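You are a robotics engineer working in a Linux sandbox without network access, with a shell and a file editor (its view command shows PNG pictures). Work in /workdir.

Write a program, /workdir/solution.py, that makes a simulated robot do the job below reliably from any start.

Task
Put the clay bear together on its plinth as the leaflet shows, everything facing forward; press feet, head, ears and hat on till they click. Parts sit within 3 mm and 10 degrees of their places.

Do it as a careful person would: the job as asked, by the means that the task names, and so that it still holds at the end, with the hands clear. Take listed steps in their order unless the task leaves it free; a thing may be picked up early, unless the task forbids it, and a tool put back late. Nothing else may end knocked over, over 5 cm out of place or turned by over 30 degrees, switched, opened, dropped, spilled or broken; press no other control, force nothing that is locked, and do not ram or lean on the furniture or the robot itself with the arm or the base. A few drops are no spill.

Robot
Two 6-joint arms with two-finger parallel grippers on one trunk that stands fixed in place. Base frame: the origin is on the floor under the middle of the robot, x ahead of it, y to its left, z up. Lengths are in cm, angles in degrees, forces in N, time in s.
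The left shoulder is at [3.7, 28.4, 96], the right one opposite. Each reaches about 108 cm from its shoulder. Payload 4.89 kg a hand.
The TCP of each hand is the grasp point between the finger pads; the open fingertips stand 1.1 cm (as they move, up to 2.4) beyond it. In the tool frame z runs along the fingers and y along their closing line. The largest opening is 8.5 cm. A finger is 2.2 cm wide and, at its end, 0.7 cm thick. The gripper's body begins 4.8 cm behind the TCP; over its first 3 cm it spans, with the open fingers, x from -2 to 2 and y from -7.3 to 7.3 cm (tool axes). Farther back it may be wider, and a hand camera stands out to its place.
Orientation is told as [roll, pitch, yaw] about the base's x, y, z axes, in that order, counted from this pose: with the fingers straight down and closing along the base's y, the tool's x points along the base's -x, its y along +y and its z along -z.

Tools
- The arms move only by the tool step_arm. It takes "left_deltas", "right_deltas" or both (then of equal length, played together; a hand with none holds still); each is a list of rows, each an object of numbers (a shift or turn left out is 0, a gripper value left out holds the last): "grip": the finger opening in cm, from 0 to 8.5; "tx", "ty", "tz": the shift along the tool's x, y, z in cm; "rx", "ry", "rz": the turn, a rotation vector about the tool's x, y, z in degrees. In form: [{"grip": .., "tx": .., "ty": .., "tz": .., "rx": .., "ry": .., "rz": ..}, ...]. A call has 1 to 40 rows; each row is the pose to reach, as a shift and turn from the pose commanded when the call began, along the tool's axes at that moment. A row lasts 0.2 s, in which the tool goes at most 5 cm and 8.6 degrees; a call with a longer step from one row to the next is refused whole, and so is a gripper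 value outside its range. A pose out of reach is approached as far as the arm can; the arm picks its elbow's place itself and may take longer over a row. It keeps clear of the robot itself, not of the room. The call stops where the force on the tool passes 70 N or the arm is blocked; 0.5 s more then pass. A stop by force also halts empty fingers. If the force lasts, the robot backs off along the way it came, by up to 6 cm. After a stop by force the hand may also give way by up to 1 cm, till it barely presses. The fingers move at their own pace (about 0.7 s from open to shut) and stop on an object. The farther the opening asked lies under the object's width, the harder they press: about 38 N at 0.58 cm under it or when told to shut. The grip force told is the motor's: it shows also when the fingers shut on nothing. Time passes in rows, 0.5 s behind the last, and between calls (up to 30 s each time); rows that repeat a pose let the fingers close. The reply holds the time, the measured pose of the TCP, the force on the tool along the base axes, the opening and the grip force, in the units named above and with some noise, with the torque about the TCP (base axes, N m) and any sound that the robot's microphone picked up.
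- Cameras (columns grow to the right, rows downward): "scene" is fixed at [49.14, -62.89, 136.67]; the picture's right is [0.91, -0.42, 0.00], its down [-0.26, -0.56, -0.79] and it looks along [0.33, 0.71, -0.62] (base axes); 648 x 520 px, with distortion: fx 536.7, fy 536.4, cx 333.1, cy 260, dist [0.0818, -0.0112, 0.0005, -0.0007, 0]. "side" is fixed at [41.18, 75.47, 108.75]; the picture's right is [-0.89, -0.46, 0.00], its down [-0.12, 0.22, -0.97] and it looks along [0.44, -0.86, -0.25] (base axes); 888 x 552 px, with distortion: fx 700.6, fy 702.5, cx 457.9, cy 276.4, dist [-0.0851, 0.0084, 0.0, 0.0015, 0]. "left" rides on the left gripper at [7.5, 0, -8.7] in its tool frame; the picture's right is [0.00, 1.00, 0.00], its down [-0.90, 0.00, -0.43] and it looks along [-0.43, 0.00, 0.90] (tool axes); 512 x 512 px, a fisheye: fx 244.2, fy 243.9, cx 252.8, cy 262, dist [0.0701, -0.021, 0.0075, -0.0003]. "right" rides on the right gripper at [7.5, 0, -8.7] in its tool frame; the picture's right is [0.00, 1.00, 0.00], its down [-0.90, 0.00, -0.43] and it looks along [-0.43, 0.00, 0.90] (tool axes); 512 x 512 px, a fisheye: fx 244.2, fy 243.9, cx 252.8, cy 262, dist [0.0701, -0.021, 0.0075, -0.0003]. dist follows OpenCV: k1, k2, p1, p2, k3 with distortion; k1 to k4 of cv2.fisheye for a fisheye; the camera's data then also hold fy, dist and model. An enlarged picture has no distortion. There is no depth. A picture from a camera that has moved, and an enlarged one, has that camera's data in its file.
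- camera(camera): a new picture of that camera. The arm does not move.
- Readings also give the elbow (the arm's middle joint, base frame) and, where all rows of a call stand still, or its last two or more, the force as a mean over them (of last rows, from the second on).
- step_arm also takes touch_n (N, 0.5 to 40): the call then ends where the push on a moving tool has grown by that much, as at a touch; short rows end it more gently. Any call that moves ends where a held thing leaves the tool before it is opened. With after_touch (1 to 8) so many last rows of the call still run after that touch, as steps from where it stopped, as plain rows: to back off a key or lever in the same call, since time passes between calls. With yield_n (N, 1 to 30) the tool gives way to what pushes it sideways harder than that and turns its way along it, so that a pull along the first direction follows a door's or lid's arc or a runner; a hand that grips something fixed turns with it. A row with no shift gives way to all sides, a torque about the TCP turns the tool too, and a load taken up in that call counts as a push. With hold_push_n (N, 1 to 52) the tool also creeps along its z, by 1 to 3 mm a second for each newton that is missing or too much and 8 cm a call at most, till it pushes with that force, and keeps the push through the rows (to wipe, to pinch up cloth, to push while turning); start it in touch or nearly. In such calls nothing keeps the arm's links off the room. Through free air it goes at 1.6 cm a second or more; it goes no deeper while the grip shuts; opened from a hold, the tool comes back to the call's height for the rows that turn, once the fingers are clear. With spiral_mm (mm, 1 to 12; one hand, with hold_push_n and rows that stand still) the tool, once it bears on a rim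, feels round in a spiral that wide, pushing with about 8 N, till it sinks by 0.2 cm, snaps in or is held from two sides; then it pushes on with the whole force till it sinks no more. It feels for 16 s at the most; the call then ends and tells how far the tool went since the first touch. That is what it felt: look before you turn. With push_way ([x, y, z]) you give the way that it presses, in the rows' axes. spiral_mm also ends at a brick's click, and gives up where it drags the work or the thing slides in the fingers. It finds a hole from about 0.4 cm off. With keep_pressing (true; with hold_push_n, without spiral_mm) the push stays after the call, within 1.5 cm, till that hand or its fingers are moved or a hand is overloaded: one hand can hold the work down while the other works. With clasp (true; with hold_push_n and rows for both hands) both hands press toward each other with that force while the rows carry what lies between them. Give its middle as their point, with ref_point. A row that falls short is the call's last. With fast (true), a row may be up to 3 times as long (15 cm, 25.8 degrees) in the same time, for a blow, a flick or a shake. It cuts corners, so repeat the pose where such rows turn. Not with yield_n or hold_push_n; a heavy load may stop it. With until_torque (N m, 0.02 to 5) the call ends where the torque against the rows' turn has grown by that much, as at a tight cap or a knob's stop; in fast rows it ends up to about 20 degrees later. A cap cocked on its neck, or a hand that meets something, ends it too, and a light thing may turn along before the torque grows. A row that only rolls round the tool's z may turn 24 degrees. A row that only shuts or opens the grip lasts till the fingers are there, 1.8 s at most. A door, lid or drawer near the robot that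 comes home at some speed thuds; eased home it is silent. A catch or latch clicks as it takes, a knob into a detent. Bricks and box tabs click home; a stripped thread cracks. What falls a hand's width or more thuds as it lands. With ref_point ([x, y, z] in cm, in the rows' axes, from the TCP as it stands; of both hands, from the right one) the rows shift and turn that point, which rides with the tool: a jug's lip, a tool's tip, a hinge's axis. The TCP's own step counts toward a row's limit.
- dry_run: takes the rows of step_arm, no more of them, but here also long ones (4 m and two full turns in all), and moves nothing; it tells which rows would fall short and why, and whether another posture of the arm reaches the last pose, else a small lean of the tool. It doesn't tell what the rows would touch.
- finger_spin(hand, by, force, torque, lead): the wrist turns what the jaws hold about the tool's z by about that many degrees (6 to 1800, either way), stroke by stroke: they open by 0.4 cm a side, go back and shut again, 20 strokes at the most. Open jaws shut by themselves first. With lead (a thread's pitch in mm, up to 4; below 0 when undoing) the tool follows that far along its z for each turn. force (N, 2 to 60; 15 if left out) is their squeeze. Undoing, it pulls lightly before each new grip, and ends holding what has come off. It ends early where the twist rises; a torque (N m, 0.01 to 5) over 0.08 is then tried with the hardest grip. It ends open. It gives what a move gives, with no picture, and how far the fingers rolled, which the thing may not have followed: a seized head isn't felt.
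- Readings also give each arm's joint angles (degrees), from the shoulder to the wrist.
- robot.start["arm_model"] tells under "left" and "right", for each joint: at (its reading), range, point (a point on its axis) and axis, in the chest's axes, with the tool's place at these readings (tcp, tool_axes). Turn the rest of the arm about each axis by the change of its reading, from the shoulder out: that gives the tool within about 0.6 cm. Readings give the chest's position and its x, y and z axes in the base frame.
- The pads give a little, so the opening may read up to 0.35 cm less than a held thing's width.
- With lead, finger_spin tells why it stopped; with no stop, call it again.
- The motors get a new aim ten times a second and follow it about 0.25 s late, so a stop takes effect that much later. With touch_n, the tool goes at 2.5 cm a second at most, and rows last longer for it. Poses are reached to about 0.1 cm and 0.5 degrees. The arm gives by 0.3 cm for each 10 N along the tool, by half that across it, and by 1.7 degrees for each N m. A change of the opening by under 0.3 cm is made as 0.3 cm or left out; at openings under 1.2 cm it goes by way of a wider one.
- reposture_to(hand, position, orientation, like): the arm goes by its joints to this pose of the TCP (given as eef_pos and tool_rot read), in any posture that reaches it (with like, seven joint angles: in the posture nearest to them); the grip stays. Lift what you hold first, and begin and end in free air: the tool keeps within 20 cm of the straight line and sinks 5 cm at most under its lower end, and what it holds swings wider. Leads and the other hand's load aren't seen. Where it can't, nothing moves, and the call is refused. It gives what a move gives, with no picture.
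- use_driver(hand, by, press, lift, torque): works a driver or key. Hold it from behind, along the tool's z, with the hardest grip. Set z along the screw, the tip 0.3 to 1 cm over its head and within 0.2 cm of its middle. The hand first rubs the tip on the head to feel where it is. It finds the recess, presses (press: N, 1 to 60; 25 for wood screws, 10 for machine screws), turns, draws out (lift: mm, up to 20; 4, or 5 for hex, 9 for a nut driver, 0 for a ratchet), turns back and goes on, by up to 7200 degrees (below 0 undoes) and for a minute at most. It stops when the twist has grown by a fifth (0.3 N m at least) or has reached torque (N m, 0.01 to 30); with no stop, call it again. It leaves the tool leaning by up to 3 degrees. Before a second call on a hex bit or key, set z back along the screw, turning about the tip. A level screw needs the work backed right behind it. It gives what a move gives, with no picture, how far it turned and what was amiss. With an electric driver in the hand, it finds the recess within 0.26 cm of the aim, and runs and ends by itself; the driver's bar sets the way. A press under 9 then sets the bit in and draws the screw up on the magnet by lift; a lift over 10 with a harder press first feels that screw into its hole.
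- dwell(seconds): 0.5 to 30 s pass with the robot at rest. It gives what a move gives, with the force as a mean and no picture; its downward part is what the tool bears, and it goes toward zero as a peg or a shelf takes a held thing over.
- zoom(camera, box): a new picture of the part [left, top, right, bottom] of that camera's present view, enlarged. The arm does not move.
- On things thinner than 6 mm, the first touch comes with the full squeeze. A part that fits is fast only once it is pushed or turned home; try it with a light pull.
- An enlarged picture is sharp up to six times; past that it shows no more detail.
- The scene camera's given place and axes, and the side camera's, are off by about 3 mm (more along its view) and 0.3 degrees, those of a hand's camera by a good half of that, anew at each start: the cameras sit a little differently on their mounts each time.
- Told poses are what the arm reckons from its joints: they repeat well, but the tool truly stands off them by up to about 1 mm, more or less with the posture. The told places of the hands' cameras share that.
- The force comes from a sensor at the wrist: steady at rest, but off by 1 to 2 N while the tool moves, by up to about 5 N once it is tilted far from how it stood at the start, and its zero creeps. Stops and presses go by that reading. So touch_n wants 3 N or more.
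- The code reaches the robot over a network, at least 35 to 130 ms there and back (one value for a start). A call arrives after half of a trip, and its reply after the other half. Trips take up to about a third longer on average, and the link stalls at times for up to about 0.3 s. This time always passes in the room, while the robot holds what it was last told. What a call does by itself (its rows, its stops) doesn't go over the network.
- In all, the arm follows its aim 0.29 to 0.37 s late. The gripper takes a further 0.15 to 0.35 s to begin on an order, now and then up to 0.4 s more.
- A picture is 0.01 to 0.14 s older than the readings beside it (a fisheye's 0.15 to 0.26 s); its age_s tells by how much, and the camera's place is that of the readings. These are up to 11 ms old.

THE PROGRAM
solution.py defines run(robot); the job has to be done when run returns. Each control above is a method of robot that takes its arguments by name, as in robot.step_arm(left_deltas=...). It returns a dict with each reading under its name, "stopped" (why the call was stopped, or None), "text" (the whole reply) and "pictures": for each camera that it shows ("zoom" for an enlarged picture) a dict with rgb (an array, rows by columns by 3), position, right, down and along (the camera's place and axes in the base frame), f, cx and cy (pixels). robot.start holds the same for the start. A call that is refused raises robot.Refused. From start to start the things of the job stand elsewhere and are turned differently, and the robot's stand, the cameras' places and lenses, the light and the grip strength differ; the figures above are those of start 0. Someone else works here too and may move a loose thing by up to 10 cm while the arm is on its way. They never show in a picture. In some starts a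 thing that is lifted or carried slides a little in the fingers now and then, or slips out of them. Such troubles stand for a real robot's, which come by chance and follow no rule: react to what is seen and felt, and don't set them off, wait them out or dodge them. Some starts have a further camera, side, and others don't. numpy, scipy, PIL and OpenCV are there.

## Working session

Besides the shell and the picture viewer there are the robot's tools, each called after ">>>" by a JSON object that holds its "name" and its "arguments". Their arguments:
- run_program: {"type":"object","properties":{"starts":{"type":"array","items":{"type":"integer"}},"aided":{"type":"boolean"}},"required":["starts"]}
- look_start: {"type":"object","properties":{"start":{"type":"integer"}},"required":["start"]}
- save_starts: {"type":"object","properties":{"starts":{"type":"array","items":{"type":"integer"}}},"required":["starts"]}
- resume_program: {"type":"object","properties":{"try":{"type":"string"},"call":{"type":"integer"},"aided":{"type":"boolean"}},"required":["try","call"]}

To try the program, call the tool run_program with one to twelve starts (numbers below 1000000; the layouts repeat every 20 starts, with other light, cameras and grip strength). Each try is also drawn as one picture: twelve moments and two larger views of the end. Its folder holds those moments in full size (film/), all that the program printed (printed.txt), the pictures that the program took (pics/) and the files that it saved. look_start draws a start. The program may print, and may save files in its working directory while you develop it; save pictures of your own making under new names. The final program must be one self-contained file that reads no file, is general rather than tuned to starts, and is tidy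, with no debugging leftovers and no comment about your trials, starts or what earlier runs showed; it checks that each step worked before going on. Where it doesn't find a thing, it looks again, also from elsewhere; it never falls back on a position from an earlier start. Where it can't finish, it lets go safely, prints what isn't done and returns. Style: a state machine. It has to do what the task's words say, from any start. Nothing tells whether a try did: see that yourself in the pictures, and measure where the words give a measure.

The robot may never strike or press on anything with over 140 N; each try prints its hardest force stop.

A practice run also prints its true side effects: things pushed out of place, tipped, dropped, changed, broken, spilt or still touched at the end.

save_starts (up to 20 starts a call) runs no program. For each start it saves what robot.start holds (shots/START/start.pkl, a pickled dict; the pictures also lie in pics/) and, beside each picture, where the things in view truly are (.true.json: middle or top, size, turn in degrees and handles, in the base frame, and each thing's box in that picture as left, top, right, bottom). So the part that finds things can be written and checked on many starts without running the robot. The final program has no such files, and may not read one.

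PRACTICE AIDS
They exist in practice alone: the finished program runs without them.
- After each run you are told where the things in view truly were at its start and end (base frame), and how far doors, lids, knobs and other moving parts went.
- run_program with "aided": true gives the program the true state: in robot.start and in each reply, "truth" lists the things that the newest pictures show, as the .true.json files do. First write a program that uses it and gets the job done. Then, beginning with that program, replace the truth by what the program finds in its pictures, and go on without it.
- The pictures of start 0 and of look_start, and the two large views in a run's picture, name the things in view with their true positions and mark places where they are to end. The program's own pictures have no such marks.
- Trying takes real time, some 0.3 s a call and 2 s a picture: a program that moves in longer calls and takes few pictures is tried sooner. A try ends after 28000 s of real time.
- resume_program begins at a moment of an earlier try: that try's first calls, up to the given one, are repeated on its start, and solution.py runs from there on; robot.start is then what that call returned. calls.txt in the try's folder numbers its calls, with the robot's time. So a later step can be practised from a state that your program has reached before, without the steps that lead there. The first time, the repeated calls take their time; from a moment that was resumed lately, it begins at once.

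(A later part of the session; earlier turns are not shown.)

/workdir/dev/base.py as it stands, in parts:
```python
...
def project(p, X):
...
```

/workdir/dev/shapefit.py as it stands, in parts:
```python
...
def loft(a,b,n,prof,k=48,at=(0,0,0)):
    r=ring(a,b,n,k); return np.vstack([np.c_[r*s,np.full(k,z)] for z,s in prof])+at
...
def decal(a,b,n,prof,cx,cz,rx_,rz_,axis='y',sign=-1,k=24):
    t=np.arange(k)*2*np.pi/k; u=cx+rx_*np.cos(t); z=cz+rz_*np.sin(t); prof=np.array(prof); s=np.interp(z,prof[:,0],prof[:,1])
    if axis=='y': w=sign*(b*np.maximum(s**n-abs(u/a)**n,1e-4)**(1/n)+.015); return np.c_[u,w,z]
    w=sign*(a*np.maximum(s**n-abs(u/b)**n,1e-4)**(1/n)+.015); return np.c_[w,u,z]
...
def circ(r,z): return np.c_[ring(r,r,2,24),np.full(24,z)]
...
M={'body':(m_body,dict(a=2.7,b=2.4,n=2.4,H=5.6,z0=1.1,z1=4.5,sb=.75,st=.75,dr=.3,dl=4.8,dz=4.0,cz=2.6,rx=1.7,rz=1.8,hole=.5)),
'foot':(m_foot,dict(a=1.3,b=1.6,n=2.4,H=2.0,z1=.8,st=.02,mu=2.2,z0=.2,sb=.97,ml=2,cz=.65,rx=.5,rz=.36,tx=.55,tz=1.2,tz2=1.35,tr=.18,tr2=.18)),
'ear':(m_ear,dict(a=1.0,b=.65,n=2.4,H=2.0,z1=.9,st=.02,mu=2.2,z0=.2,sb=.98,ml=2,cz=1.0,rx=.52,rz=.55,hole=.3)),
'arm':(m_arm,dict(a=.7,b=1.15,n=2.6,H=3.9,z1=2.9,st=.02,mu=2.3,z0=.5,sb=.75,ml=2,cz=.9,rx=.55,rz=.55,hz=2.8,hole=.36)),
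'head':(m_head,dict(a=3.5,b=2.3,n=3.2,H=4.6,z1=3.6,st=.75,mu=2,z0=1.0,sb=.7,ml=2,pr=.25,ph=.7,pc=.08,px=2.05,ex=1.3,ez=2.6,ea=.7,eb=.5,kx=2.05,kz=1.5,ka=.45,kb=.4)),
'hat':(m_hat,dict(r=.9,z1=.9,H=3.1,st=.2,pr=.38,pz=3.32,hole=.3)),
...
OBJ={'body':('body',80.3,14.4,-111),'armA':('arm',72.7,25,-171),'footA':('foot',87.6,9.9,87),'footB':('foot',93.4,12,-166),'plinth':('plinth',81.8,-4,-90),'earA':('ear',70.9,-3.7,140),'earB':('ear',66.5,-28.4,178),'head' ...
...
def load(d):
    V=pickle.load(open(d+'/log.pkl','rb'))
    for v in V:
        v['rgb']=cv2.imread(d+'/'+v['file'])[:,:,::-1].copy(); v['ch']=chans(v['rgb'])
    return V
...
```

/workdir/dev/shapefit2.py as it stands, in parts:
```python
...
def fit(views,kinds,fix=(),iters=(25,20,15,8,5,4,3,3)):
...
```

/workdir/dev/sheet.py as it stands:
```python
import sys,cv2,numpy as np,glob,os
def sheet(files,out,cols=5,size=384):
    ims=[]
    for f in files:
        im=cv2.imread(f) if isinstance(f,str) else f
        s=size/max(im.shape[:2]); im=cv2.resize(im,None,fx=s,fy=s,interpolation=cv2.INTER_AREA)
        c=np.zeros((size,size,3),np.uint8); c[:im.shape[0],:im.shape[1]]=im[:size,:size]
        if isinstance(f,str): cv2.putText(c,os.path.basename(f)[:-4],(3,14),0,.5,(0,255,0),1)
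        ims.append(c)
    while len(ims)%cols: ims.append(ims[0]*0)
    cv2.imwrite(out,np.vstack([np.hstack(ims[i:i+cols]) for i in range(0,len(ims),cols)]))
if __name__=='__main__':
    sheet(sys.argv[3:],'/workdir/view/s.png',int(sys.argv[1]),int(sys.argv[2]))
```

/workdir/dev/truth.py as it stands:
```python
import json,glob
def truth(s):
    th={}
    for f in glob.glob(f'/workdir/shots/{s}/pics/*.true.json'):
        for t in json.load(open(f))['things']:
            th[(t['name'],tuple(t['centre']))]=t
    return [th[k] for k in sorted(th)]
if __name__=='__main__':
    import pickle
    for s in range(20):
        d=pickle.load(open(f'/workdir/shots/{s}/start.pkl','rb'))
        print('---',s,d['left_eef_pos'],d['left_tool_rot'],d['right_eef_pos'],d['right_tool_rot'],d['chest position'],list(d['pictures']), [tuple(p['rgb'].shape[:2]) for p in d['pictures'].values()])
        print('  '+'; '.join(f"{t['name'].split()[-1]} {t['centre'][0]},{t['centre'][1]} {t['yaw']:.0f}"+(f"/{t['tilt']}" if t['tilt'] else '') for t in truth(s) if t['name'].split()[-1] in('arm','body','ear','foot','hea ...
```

>>> {"name": "run_program", "arguments": {"starts": [0], "aided": true}}

```text
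start 0: the program ran to its end; ended at 45 s after 35 calls; force stops 0; side effects: none; picture: runs/005_start0/film.png
truly, at the start (base frame, cm): bear body middle [80.3, 14.4, 76.3], turned -111.0 degrees; bear arm middle [72.7, 25.0, 75.5], turned -171.0 degrees; bear arm middle [91.6, 31.2, 75.5], turned 45.0 degrees; bow collar middle [88.0, -15.6, 74.0], turned 78.0 degrees; bear foot middle [87.6, 9.9, 74.5], turned 87.0 degrees; bear foot middle [93.4, 12.0, 74.5], turned -166.0 degrees; bear head middle [75.5, -20.0, 76.1], turned -110.0 degrees; bear ear middle [70.9, -3.7, 74.2], turned 140.0 degrees; bear ear middle [66.5, -28.4, 74.2], turned 178.0 degrees; party hat middle [82.7, -25.0, 74.2], turned -67.0 degrees; heart blank middle [69.7, -47.0, 73.9], turned -90.0 degrees; round plinth middle [81.8, -4.0, 78.7], turned -90.0 degrees; bear blank middle [69.9, -55.0, 73.9], turned -90.0 degrees
truly, at the end (base frame, cm): bear body middle [80.3, 14.4, 76.3], turned -111.0 degrees; bear arm middle [72.7, 25.0, 75.5], turned -171.0 degrees; bear arm middle [91.6, 31.2, 75.5], turned 45.0 degrees; bow collar middle [88.0, -15.6, 74.0], turned 78.0 degrees; bear foot middle [87.6, 9.9, 74.5], turned 87.0 degrees; bear foot middle [93.4, 12.0, 74.5], turned -166.0 degrees; bear head middle [75.5, -20.0, 76.1], turned -110.0 degrees; bear ear middle [70.9, -3.7, 74.2], turned 140.0 degrees; bear ear middle [66.5, -28.4, 74.2], turned 178.0 degrees; party hat middle [82.7, -25.0, 74.2], turned -67.0 degrees; round plinth middle [81.8, -4.0, 78.7], turned -90.0 degrees; heart blank middle [69.7, -47.0, 73.9], turned -90.0 degrees; bear blank middle [69.9, -55.0, 73.9], turned -90.0 degrees; star blank middle [70.0, -63.0, 73.9], turned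 -90.0 degrees; anvil pad middle [81.3, -51.0, 74.1], turned -90.0 degrees; leaflet middle [110.4, 0.3, 86.8], turned -94.0 degrees
6 6.05 0.1 6.3
4 4.03 0.0 7.8
2 2.04 0.1 9.2
0 0.0 27.6 11.0
   stopped: stopped in row 10 (left hand): the force on the tool changed by as much as was asked; the commanded pose now lies on the row's line, as far along as the tool got
2 1.99 [68.04, 14.05, 75.92] [-0.1, 0.0, 0.0] [0.4, -0.1, 0.7] 24.8 stopped in row 10 (left hand): the force on the tool changed by as much as was asked; the commanded pose now lies on the row's line, as far along as the tool got
[68.05, 14.04, 75.92] [0.4, 0.0, 0.4] 26.1
[68.03, 14.04, 76.03] [0.4, 0.1, -0.1] 27.4
   stopped: stopped in row 12 (left hand): the force on the tool changed by as much as was asked; the commanded pose now lies on the row's line, as far along as the tool got
5 4.99 [68.01, 14.01, 75.6] [-0.1, 0.0, 0.0] [-0.2, 0.2, 0.7] 33.0 stopped in row 12 (left hand): the force on the tool changed by as much as was asked; the commanded pose now lies on the row's line, as far along as the tool got
[68.02, 14.02, 75.61] [0.0, 0.1, 0.5] 34.3
[68.01, 14.01, 75.7] [0.1, 0.3, 0.2] 35.6
   stopped: stopped in row 8 (left hand): the force on the tool changed by as much as was asked; the commanded pose now lies on the row's line, as far along as the tool got
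0 0.0 [68.01, 14.0, 75.88] [-0.2, 0.0, 0.0] [0.4, 0.2, 0.5] 40.6 stopped in row 8 (left hand): the force on the tool changed by as much as was asked; the commanded pose now lies on the row's line, as far along as the tool got
[68.02, 14.0, 75.88] [0.1, 0.2, 0.4] 41.9
[68.02, 13.98, 76.0] [0.1, 0.2, -0.1] 43.2
t: 43.2
left_eef_pos: [68.02, 13.98, 76.0]
left_tool_rot: [-0.2, 0.0, 0.0]
left_wrist_force: [0.1, 0.2, -0.1]
left_mean force: [0.23, 0.15, 0.03]
left_torque: [-0.04, 0.03, 0.02]
left_width: 0.0
left_finger_force: 30.6
left_joint angles: [12.9, 42.2, 0.0, 91.9, 134.1, 89.8, 12.9]
left_elbow: [33.7, 34.91, 127.5]
right_eef_pos: [49.98, -44.94, 104.98]
right_tool_rot: [-0.1, 0.0, -0.2]
right_wrist_force: [-0.2, 0.2, -0.1]
right_mean force: [-0.09, 0.2, -0.07]
right_torque: [-0.05, -0.03, 0.02]
right_width: 8.52
right_finger_force: 0.1
right_joint angles: [-21.5, -8.3, 0.0, 111.4, 103.1, 90.1, -21.3]
right_elbow: [0.49, -39.1, 138.09]
left joints allow a turn about the tool's z of: [180.0, -160.0]
chest position: [-0.01, 0.0, 96.01]
chest axes: [[1.0, 0.0, 0.0], [0.0, 1.0, 0.0], [0.0, 0.0, 1.0]]
```

```bash
cd /workdir; cat > dev/grid.py <<'E'
from base import *
V=pickle.load(open('/workdir/runs/005_start0/log.pkl','rb')); out=[]
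for v in V:
    im=cv2.imread('/workdir/runs/005_start0/'+v['file']); print(v['file'],im.shape)
    if v['cam']=='side' and v['tag']!='full':
        # rectify on the tool plane through the TCP: 30 px/cm
        T=v['T']['left']; ax=1 if v['tag'][:5]=='front' else 0; k=30
        u,z=np.meshgrid(np.arange(-11*k,11*k)/k,np.arange(-20*k,4*k)/k); X=np.zeros(u.shape+(3,)); X[...,ax]=u; X[...,2]=z
        uv=project(v,X.reshape(-1,3)@T[:3,:3].T+T[:3,3]).reshape(*u.shape,2).astype(np.float32)
        im=cv2.remap(im,uv[...,0],uv[...,1],cv2.INTER_LINEAR); im=(255*(im/255)**.6).astype(np.uint8)
        for a in range(-10,11,2): cv2.line(im,((a+11)*k,0),((a+11)*k,24*k),(0,255,0) if a else (0,0,255),1); cv2.putText(im,str(a),((a+11)*k,12),0,.45,(255,0,0),1)
        for a in range(-20,4,2): cv2.line(im,(0,(a+20)*k),(22*k,(a+20)*k),(0,255,0) if a else (0,0,255),1); cv2.putText(im,str(a),(0,(a+20)*k),0,.45,(255,0,0),1)
    out.append(im)
from sheet import sheet
sheet([out[i] for i in(0,3,7,8,4,9)],'/workdir/view/s.png',3,660)
E
cd dev; python3 grid.py
```

```text
z000_front85.png (549, 888, 3)
z001_front6.png (549, 888, 3)
z002_front4.png (549, 888, 3)
z003_front2.png (549, 888, 3)
z004_full.png (512, 512, 3)
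z005_own.png (512, 512, 3)
z006_front0.png (549, 888, 3)
z007_side2.png (549, 888, 3)
z008_side2.png (549, 888, 3)
z009_full.png (552, 888, 3)
```

View /workdir/view/s.png

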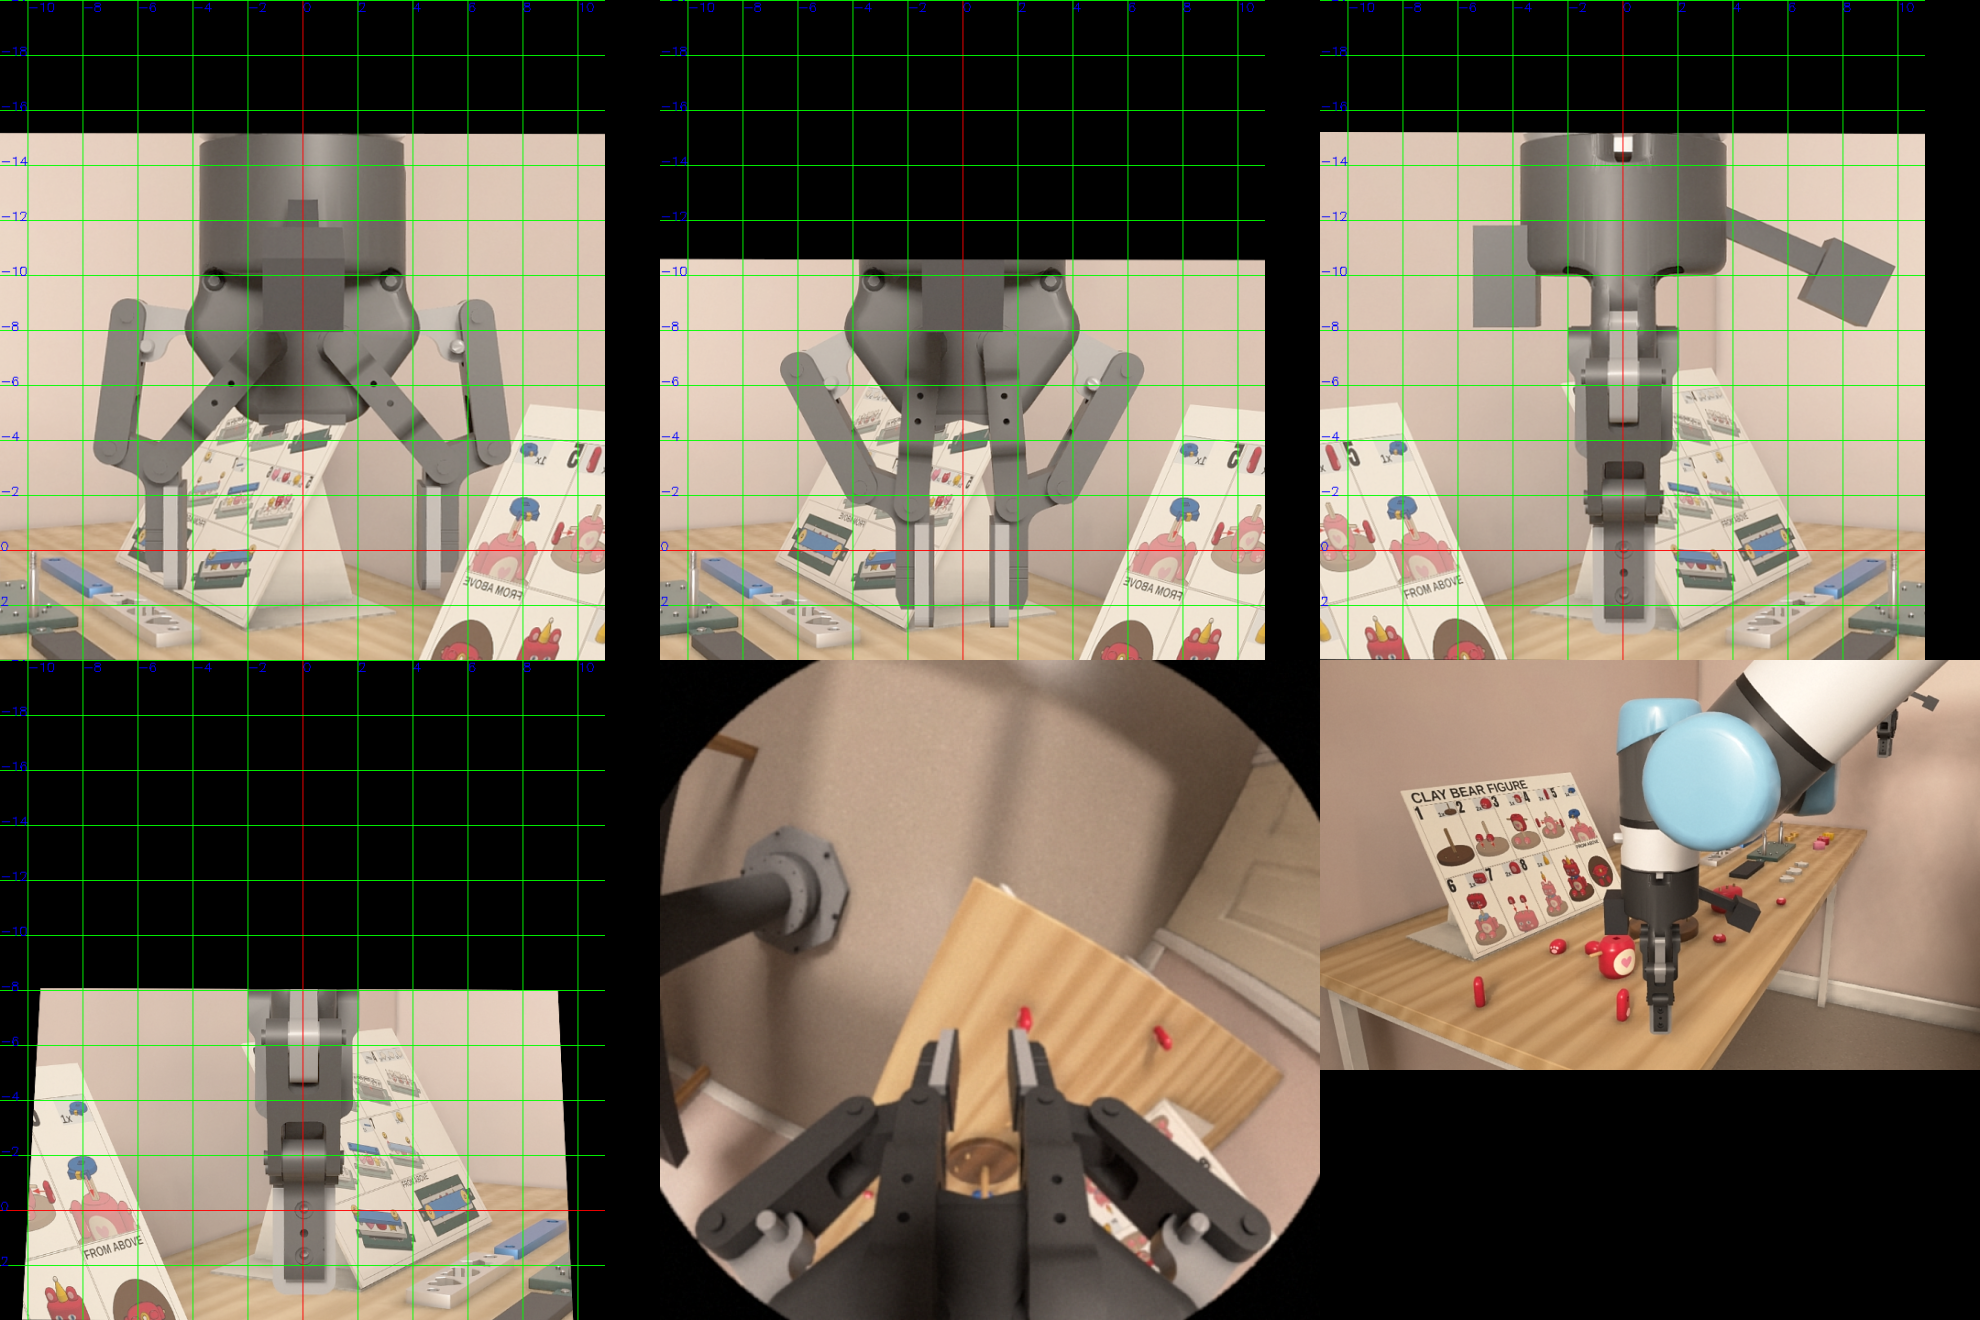

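```bash
cd /workdir
cat > dev/shapefit3.py <<'E'
from shapefit2 import *
import shapefit2 as s2
def free(p,K): return [(z*p['H']/K[-1],p.get(f's{i}',1.)) for i,z in enumerate(K)]
KE=[0,.5,1.0,1.25,1.5,1.7,1.85,1.95,2.0]; KA=[0,.1,.3,.6,2.0,2.6,3.0,3.3,3.55,3.75,3.85,3.9]; KF=[0,.1,.3,.9,1.2,1.45,1.65,1.8,1.92,1.98,2.0]
def m_ear(p):
    g=(p['a'],p['b'],p['n'],free(p,KE)); return [('red',loft(*g))],[('-red',decal(*g,0,p['cz'],p['rx'],p['rz']),(0,-1,0)),('-red',circ(p['hole'],0),(0,0,-1))]
def m_arm(p):
    g=(p['a'],p['b'],p['n'],free(p,KA)); return [('red',loft(*g))],[('-red',decal(*g,0,cz,a,b,'x',s),(s,0,0)) for s in(-1,1) for cz,a,b in((p['cz'],p['rx'],p['rz']),(p['hz'],p['hole'],p['hole']))]
M['ear']=(m_ear,dict(a=.99,b=.65,n=2.4,H=2.0,cz=.96,rx=.54,rz=.56,hole=.28,s0=.95,s2=1.,s3=.965,s4=.865,s5=.72,s6=.54,s7=.32,s8=.1))
M['arm']=(m_arm,dict(a=.69,b=1.13,n=2.9,H=3.93,cz=.95,rx=.59,rz=.58,hz=2.87,hole=.338,s0=.7,s1=.88,s2=.98,s4=1.,s5=.99,s6=.96,s7=.9,s8=.8,s9=.63,s10=.45,s11=.2))
fix=[f for f in fix if f[0] not in('ear','arm')]
ims=fit(V,sorted({OBJ[v['tag']][0] for v in V}),fix,iters=(25,20,15,8,5,4,3,3,3,3))
for t in sorted({i[0] for i in ims}): print(t,[round(float(i[2]),2) for i in ims if i[0]==t])
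sheet([i[1] for i in sorted(ims,key=lambda i:i[0]) if i[0] in('earA','earB','armA')],'/workdir/view/s.png',6,280)
E
cd dev; python3 shapefit3.py | grep -E "^(ear|arm|median)"
python3 - <<'E'
import pickle,numpy as np,json,sys
from base import *
from truth import truth
for s in range(20):
    d=pickle.load(open(f'/workdir/shots/{s}/start.pkl','rb')); out=[]
    for c in('left','right'):
        p=d['pictures'][c]; f=p['rgb'].astype(float)+1; r,g,b=f[...,0],f[...,1],f[...,2]
        m=(b/r<.68)&(b/r>.3)&(g/r>.62)&(g/r<.92)&(r>80); t=np.median(f[m],0)
        red=(g/r<.4)&(r>60); q=np.median(f[red],0)
        out.append(f'{c} table {t[0]:.0f} {t[1]/t[0]:.2f} {t[2]/t[0]:.2f} red {q[0]:.0f} {q[1]/q[0]:.2f} {q[2]/q[0]:.2f}')
    print(s,*out)
E
```

```text
median px 0.22930110240954532 cam
arm {'a': 0.711, 'b': 1.152, 'n': 2.968, 'H': 3.904, 'cz': 0.907, 'rx': 0.599, 'rz': 0.569, 'hz': 2.783, 'hole': 0.362, 's0': 0.7, 's1': 0.953, 's2': 0.991, 's4': 0.952, 's5': 0.893, 's6': 0.919, 's7': 0.891, 's8': 0.783, 's9': 0.616, 's10': 0.472, 's11': 0.2}
ear {'a': 0.98, 'b': 0.674, 'n': 2.478, 'H': 1.976, 'cz': 0.945, 'rx': 0.54, 'rz': 0.558, 'hole': 0.281, 's0': 0.925, 's2': 0.995, 's3': 0.979, 's4': 0.887, 's5': 0.744, 's6': 0.565, 's7': 0.372, 's8': 0.195}
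armA [-0.    -0.    -0.003  0.059  0.107  0.005] [-0.  0.  1.] 73.505
earA [0.006 0.007 0.009 0.072 0.062 0.061] [ 0.636  0.772 -0.   ] 74.211
earB [ 0.     0.003  0.011 -0.03  -0.175  0.008] [0.024 1.    0.   ] 74.158
armA [0.27, 0.2, 0.22, 0.2, 0.13, 0.27]
earA [0.19, 0.26, 0.18, 0.4, 0.52, 0.21]
earB [0.19, 0.21, 0.22, 0.2, 0.32]
0 left table 196 0.76 0.53 red 205 0.26 0.31 right table 199 0.78 0.55 red 178 0.28 0.31
1 left table 192 0.82 0.59 red 209 0.26 0.33 right table 179 0.82 0.58 red 151 0.28 0.31
2 left table 161 0.80 0.59 red 165 0.25 0.31 right table 182 0.84 0.64 red 173 0.27 0.34
3 left table 185 0.81 0.57 red 195 0.28 0.31 right table 149 0.79 0.57 red 206 0.27 0.29
4 left table 193 0.83 0.59 red 191 0.28 0.32 right table 221 0.81 0.57 red 186 0.32 0.33
5 left table 138 0.81 0.58 red 155 0.24 0.29 right table 171 0.78 0.56 red 162 0.25 0.29
6 left table 189 0.87 0.63 red 196 0.28 0.35 right table 197 0.79 0.55 red 175 0.26 0.31
7 left table 213 0.85 0.64 red 235 0.32 0.41 right table 204 0.83 0.63 red 185 0.26 0.36
8 left table 163 0.80 0.56 red 180 0.29 0.30 right table 145 0.82 0.62 red 192 0.28 0.30
9 left table 178 0.80 0.54 red 220 0.24 0.30 right table 191 0.82 0.55 red 145 0.29 0.30
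10 left table 163 0.87 0.64 red 151 0.30 0.34 right table 169 0.76 0.52 red 155 0.27 0.28
11 left table 169 0.79 0.54 red 167 0.26 0.28 right table 215 0.81 0.56 red 193 0.28 0.31
12 left table 203 0.80 0.58 red 210 0.24 0.31 right table 158 0.77 0.54 red 139 0.30 0.32
13 left table 177 0.84 0.63 red 188 0.28 0.36 right table 199 0.87 0.64 red 191 0.29 0.36
14 left table 198 0.79 0.55 red 200 0.23 0.29 right table 163 0.80 0.55 red 151 0.26 0.30
15 left table 184 0.82 0.57 red 203 0.24 0.30 right table 218 0.82 0.58 red 193 0.28 0.33
16 left table 198 0.86 0.63 red 208 0.26 0.34 right table 191 0.83 0.61 red 182 0.28 0.33
17 left table 147 0.80 0.63 red 245 0.26 0.30 right table 208 0.83 0.59 red 181 0.25 0.29
18 left table 178 0.83 0.58 red 185 0.27 0.31 right table 188 0.80 0.55 red 171 0.27 0.30
19 left table 242 0.84 0.58 red 238 0.28 0.32 right table 157 0.76 0.50 red 145 0.23 0.26
```

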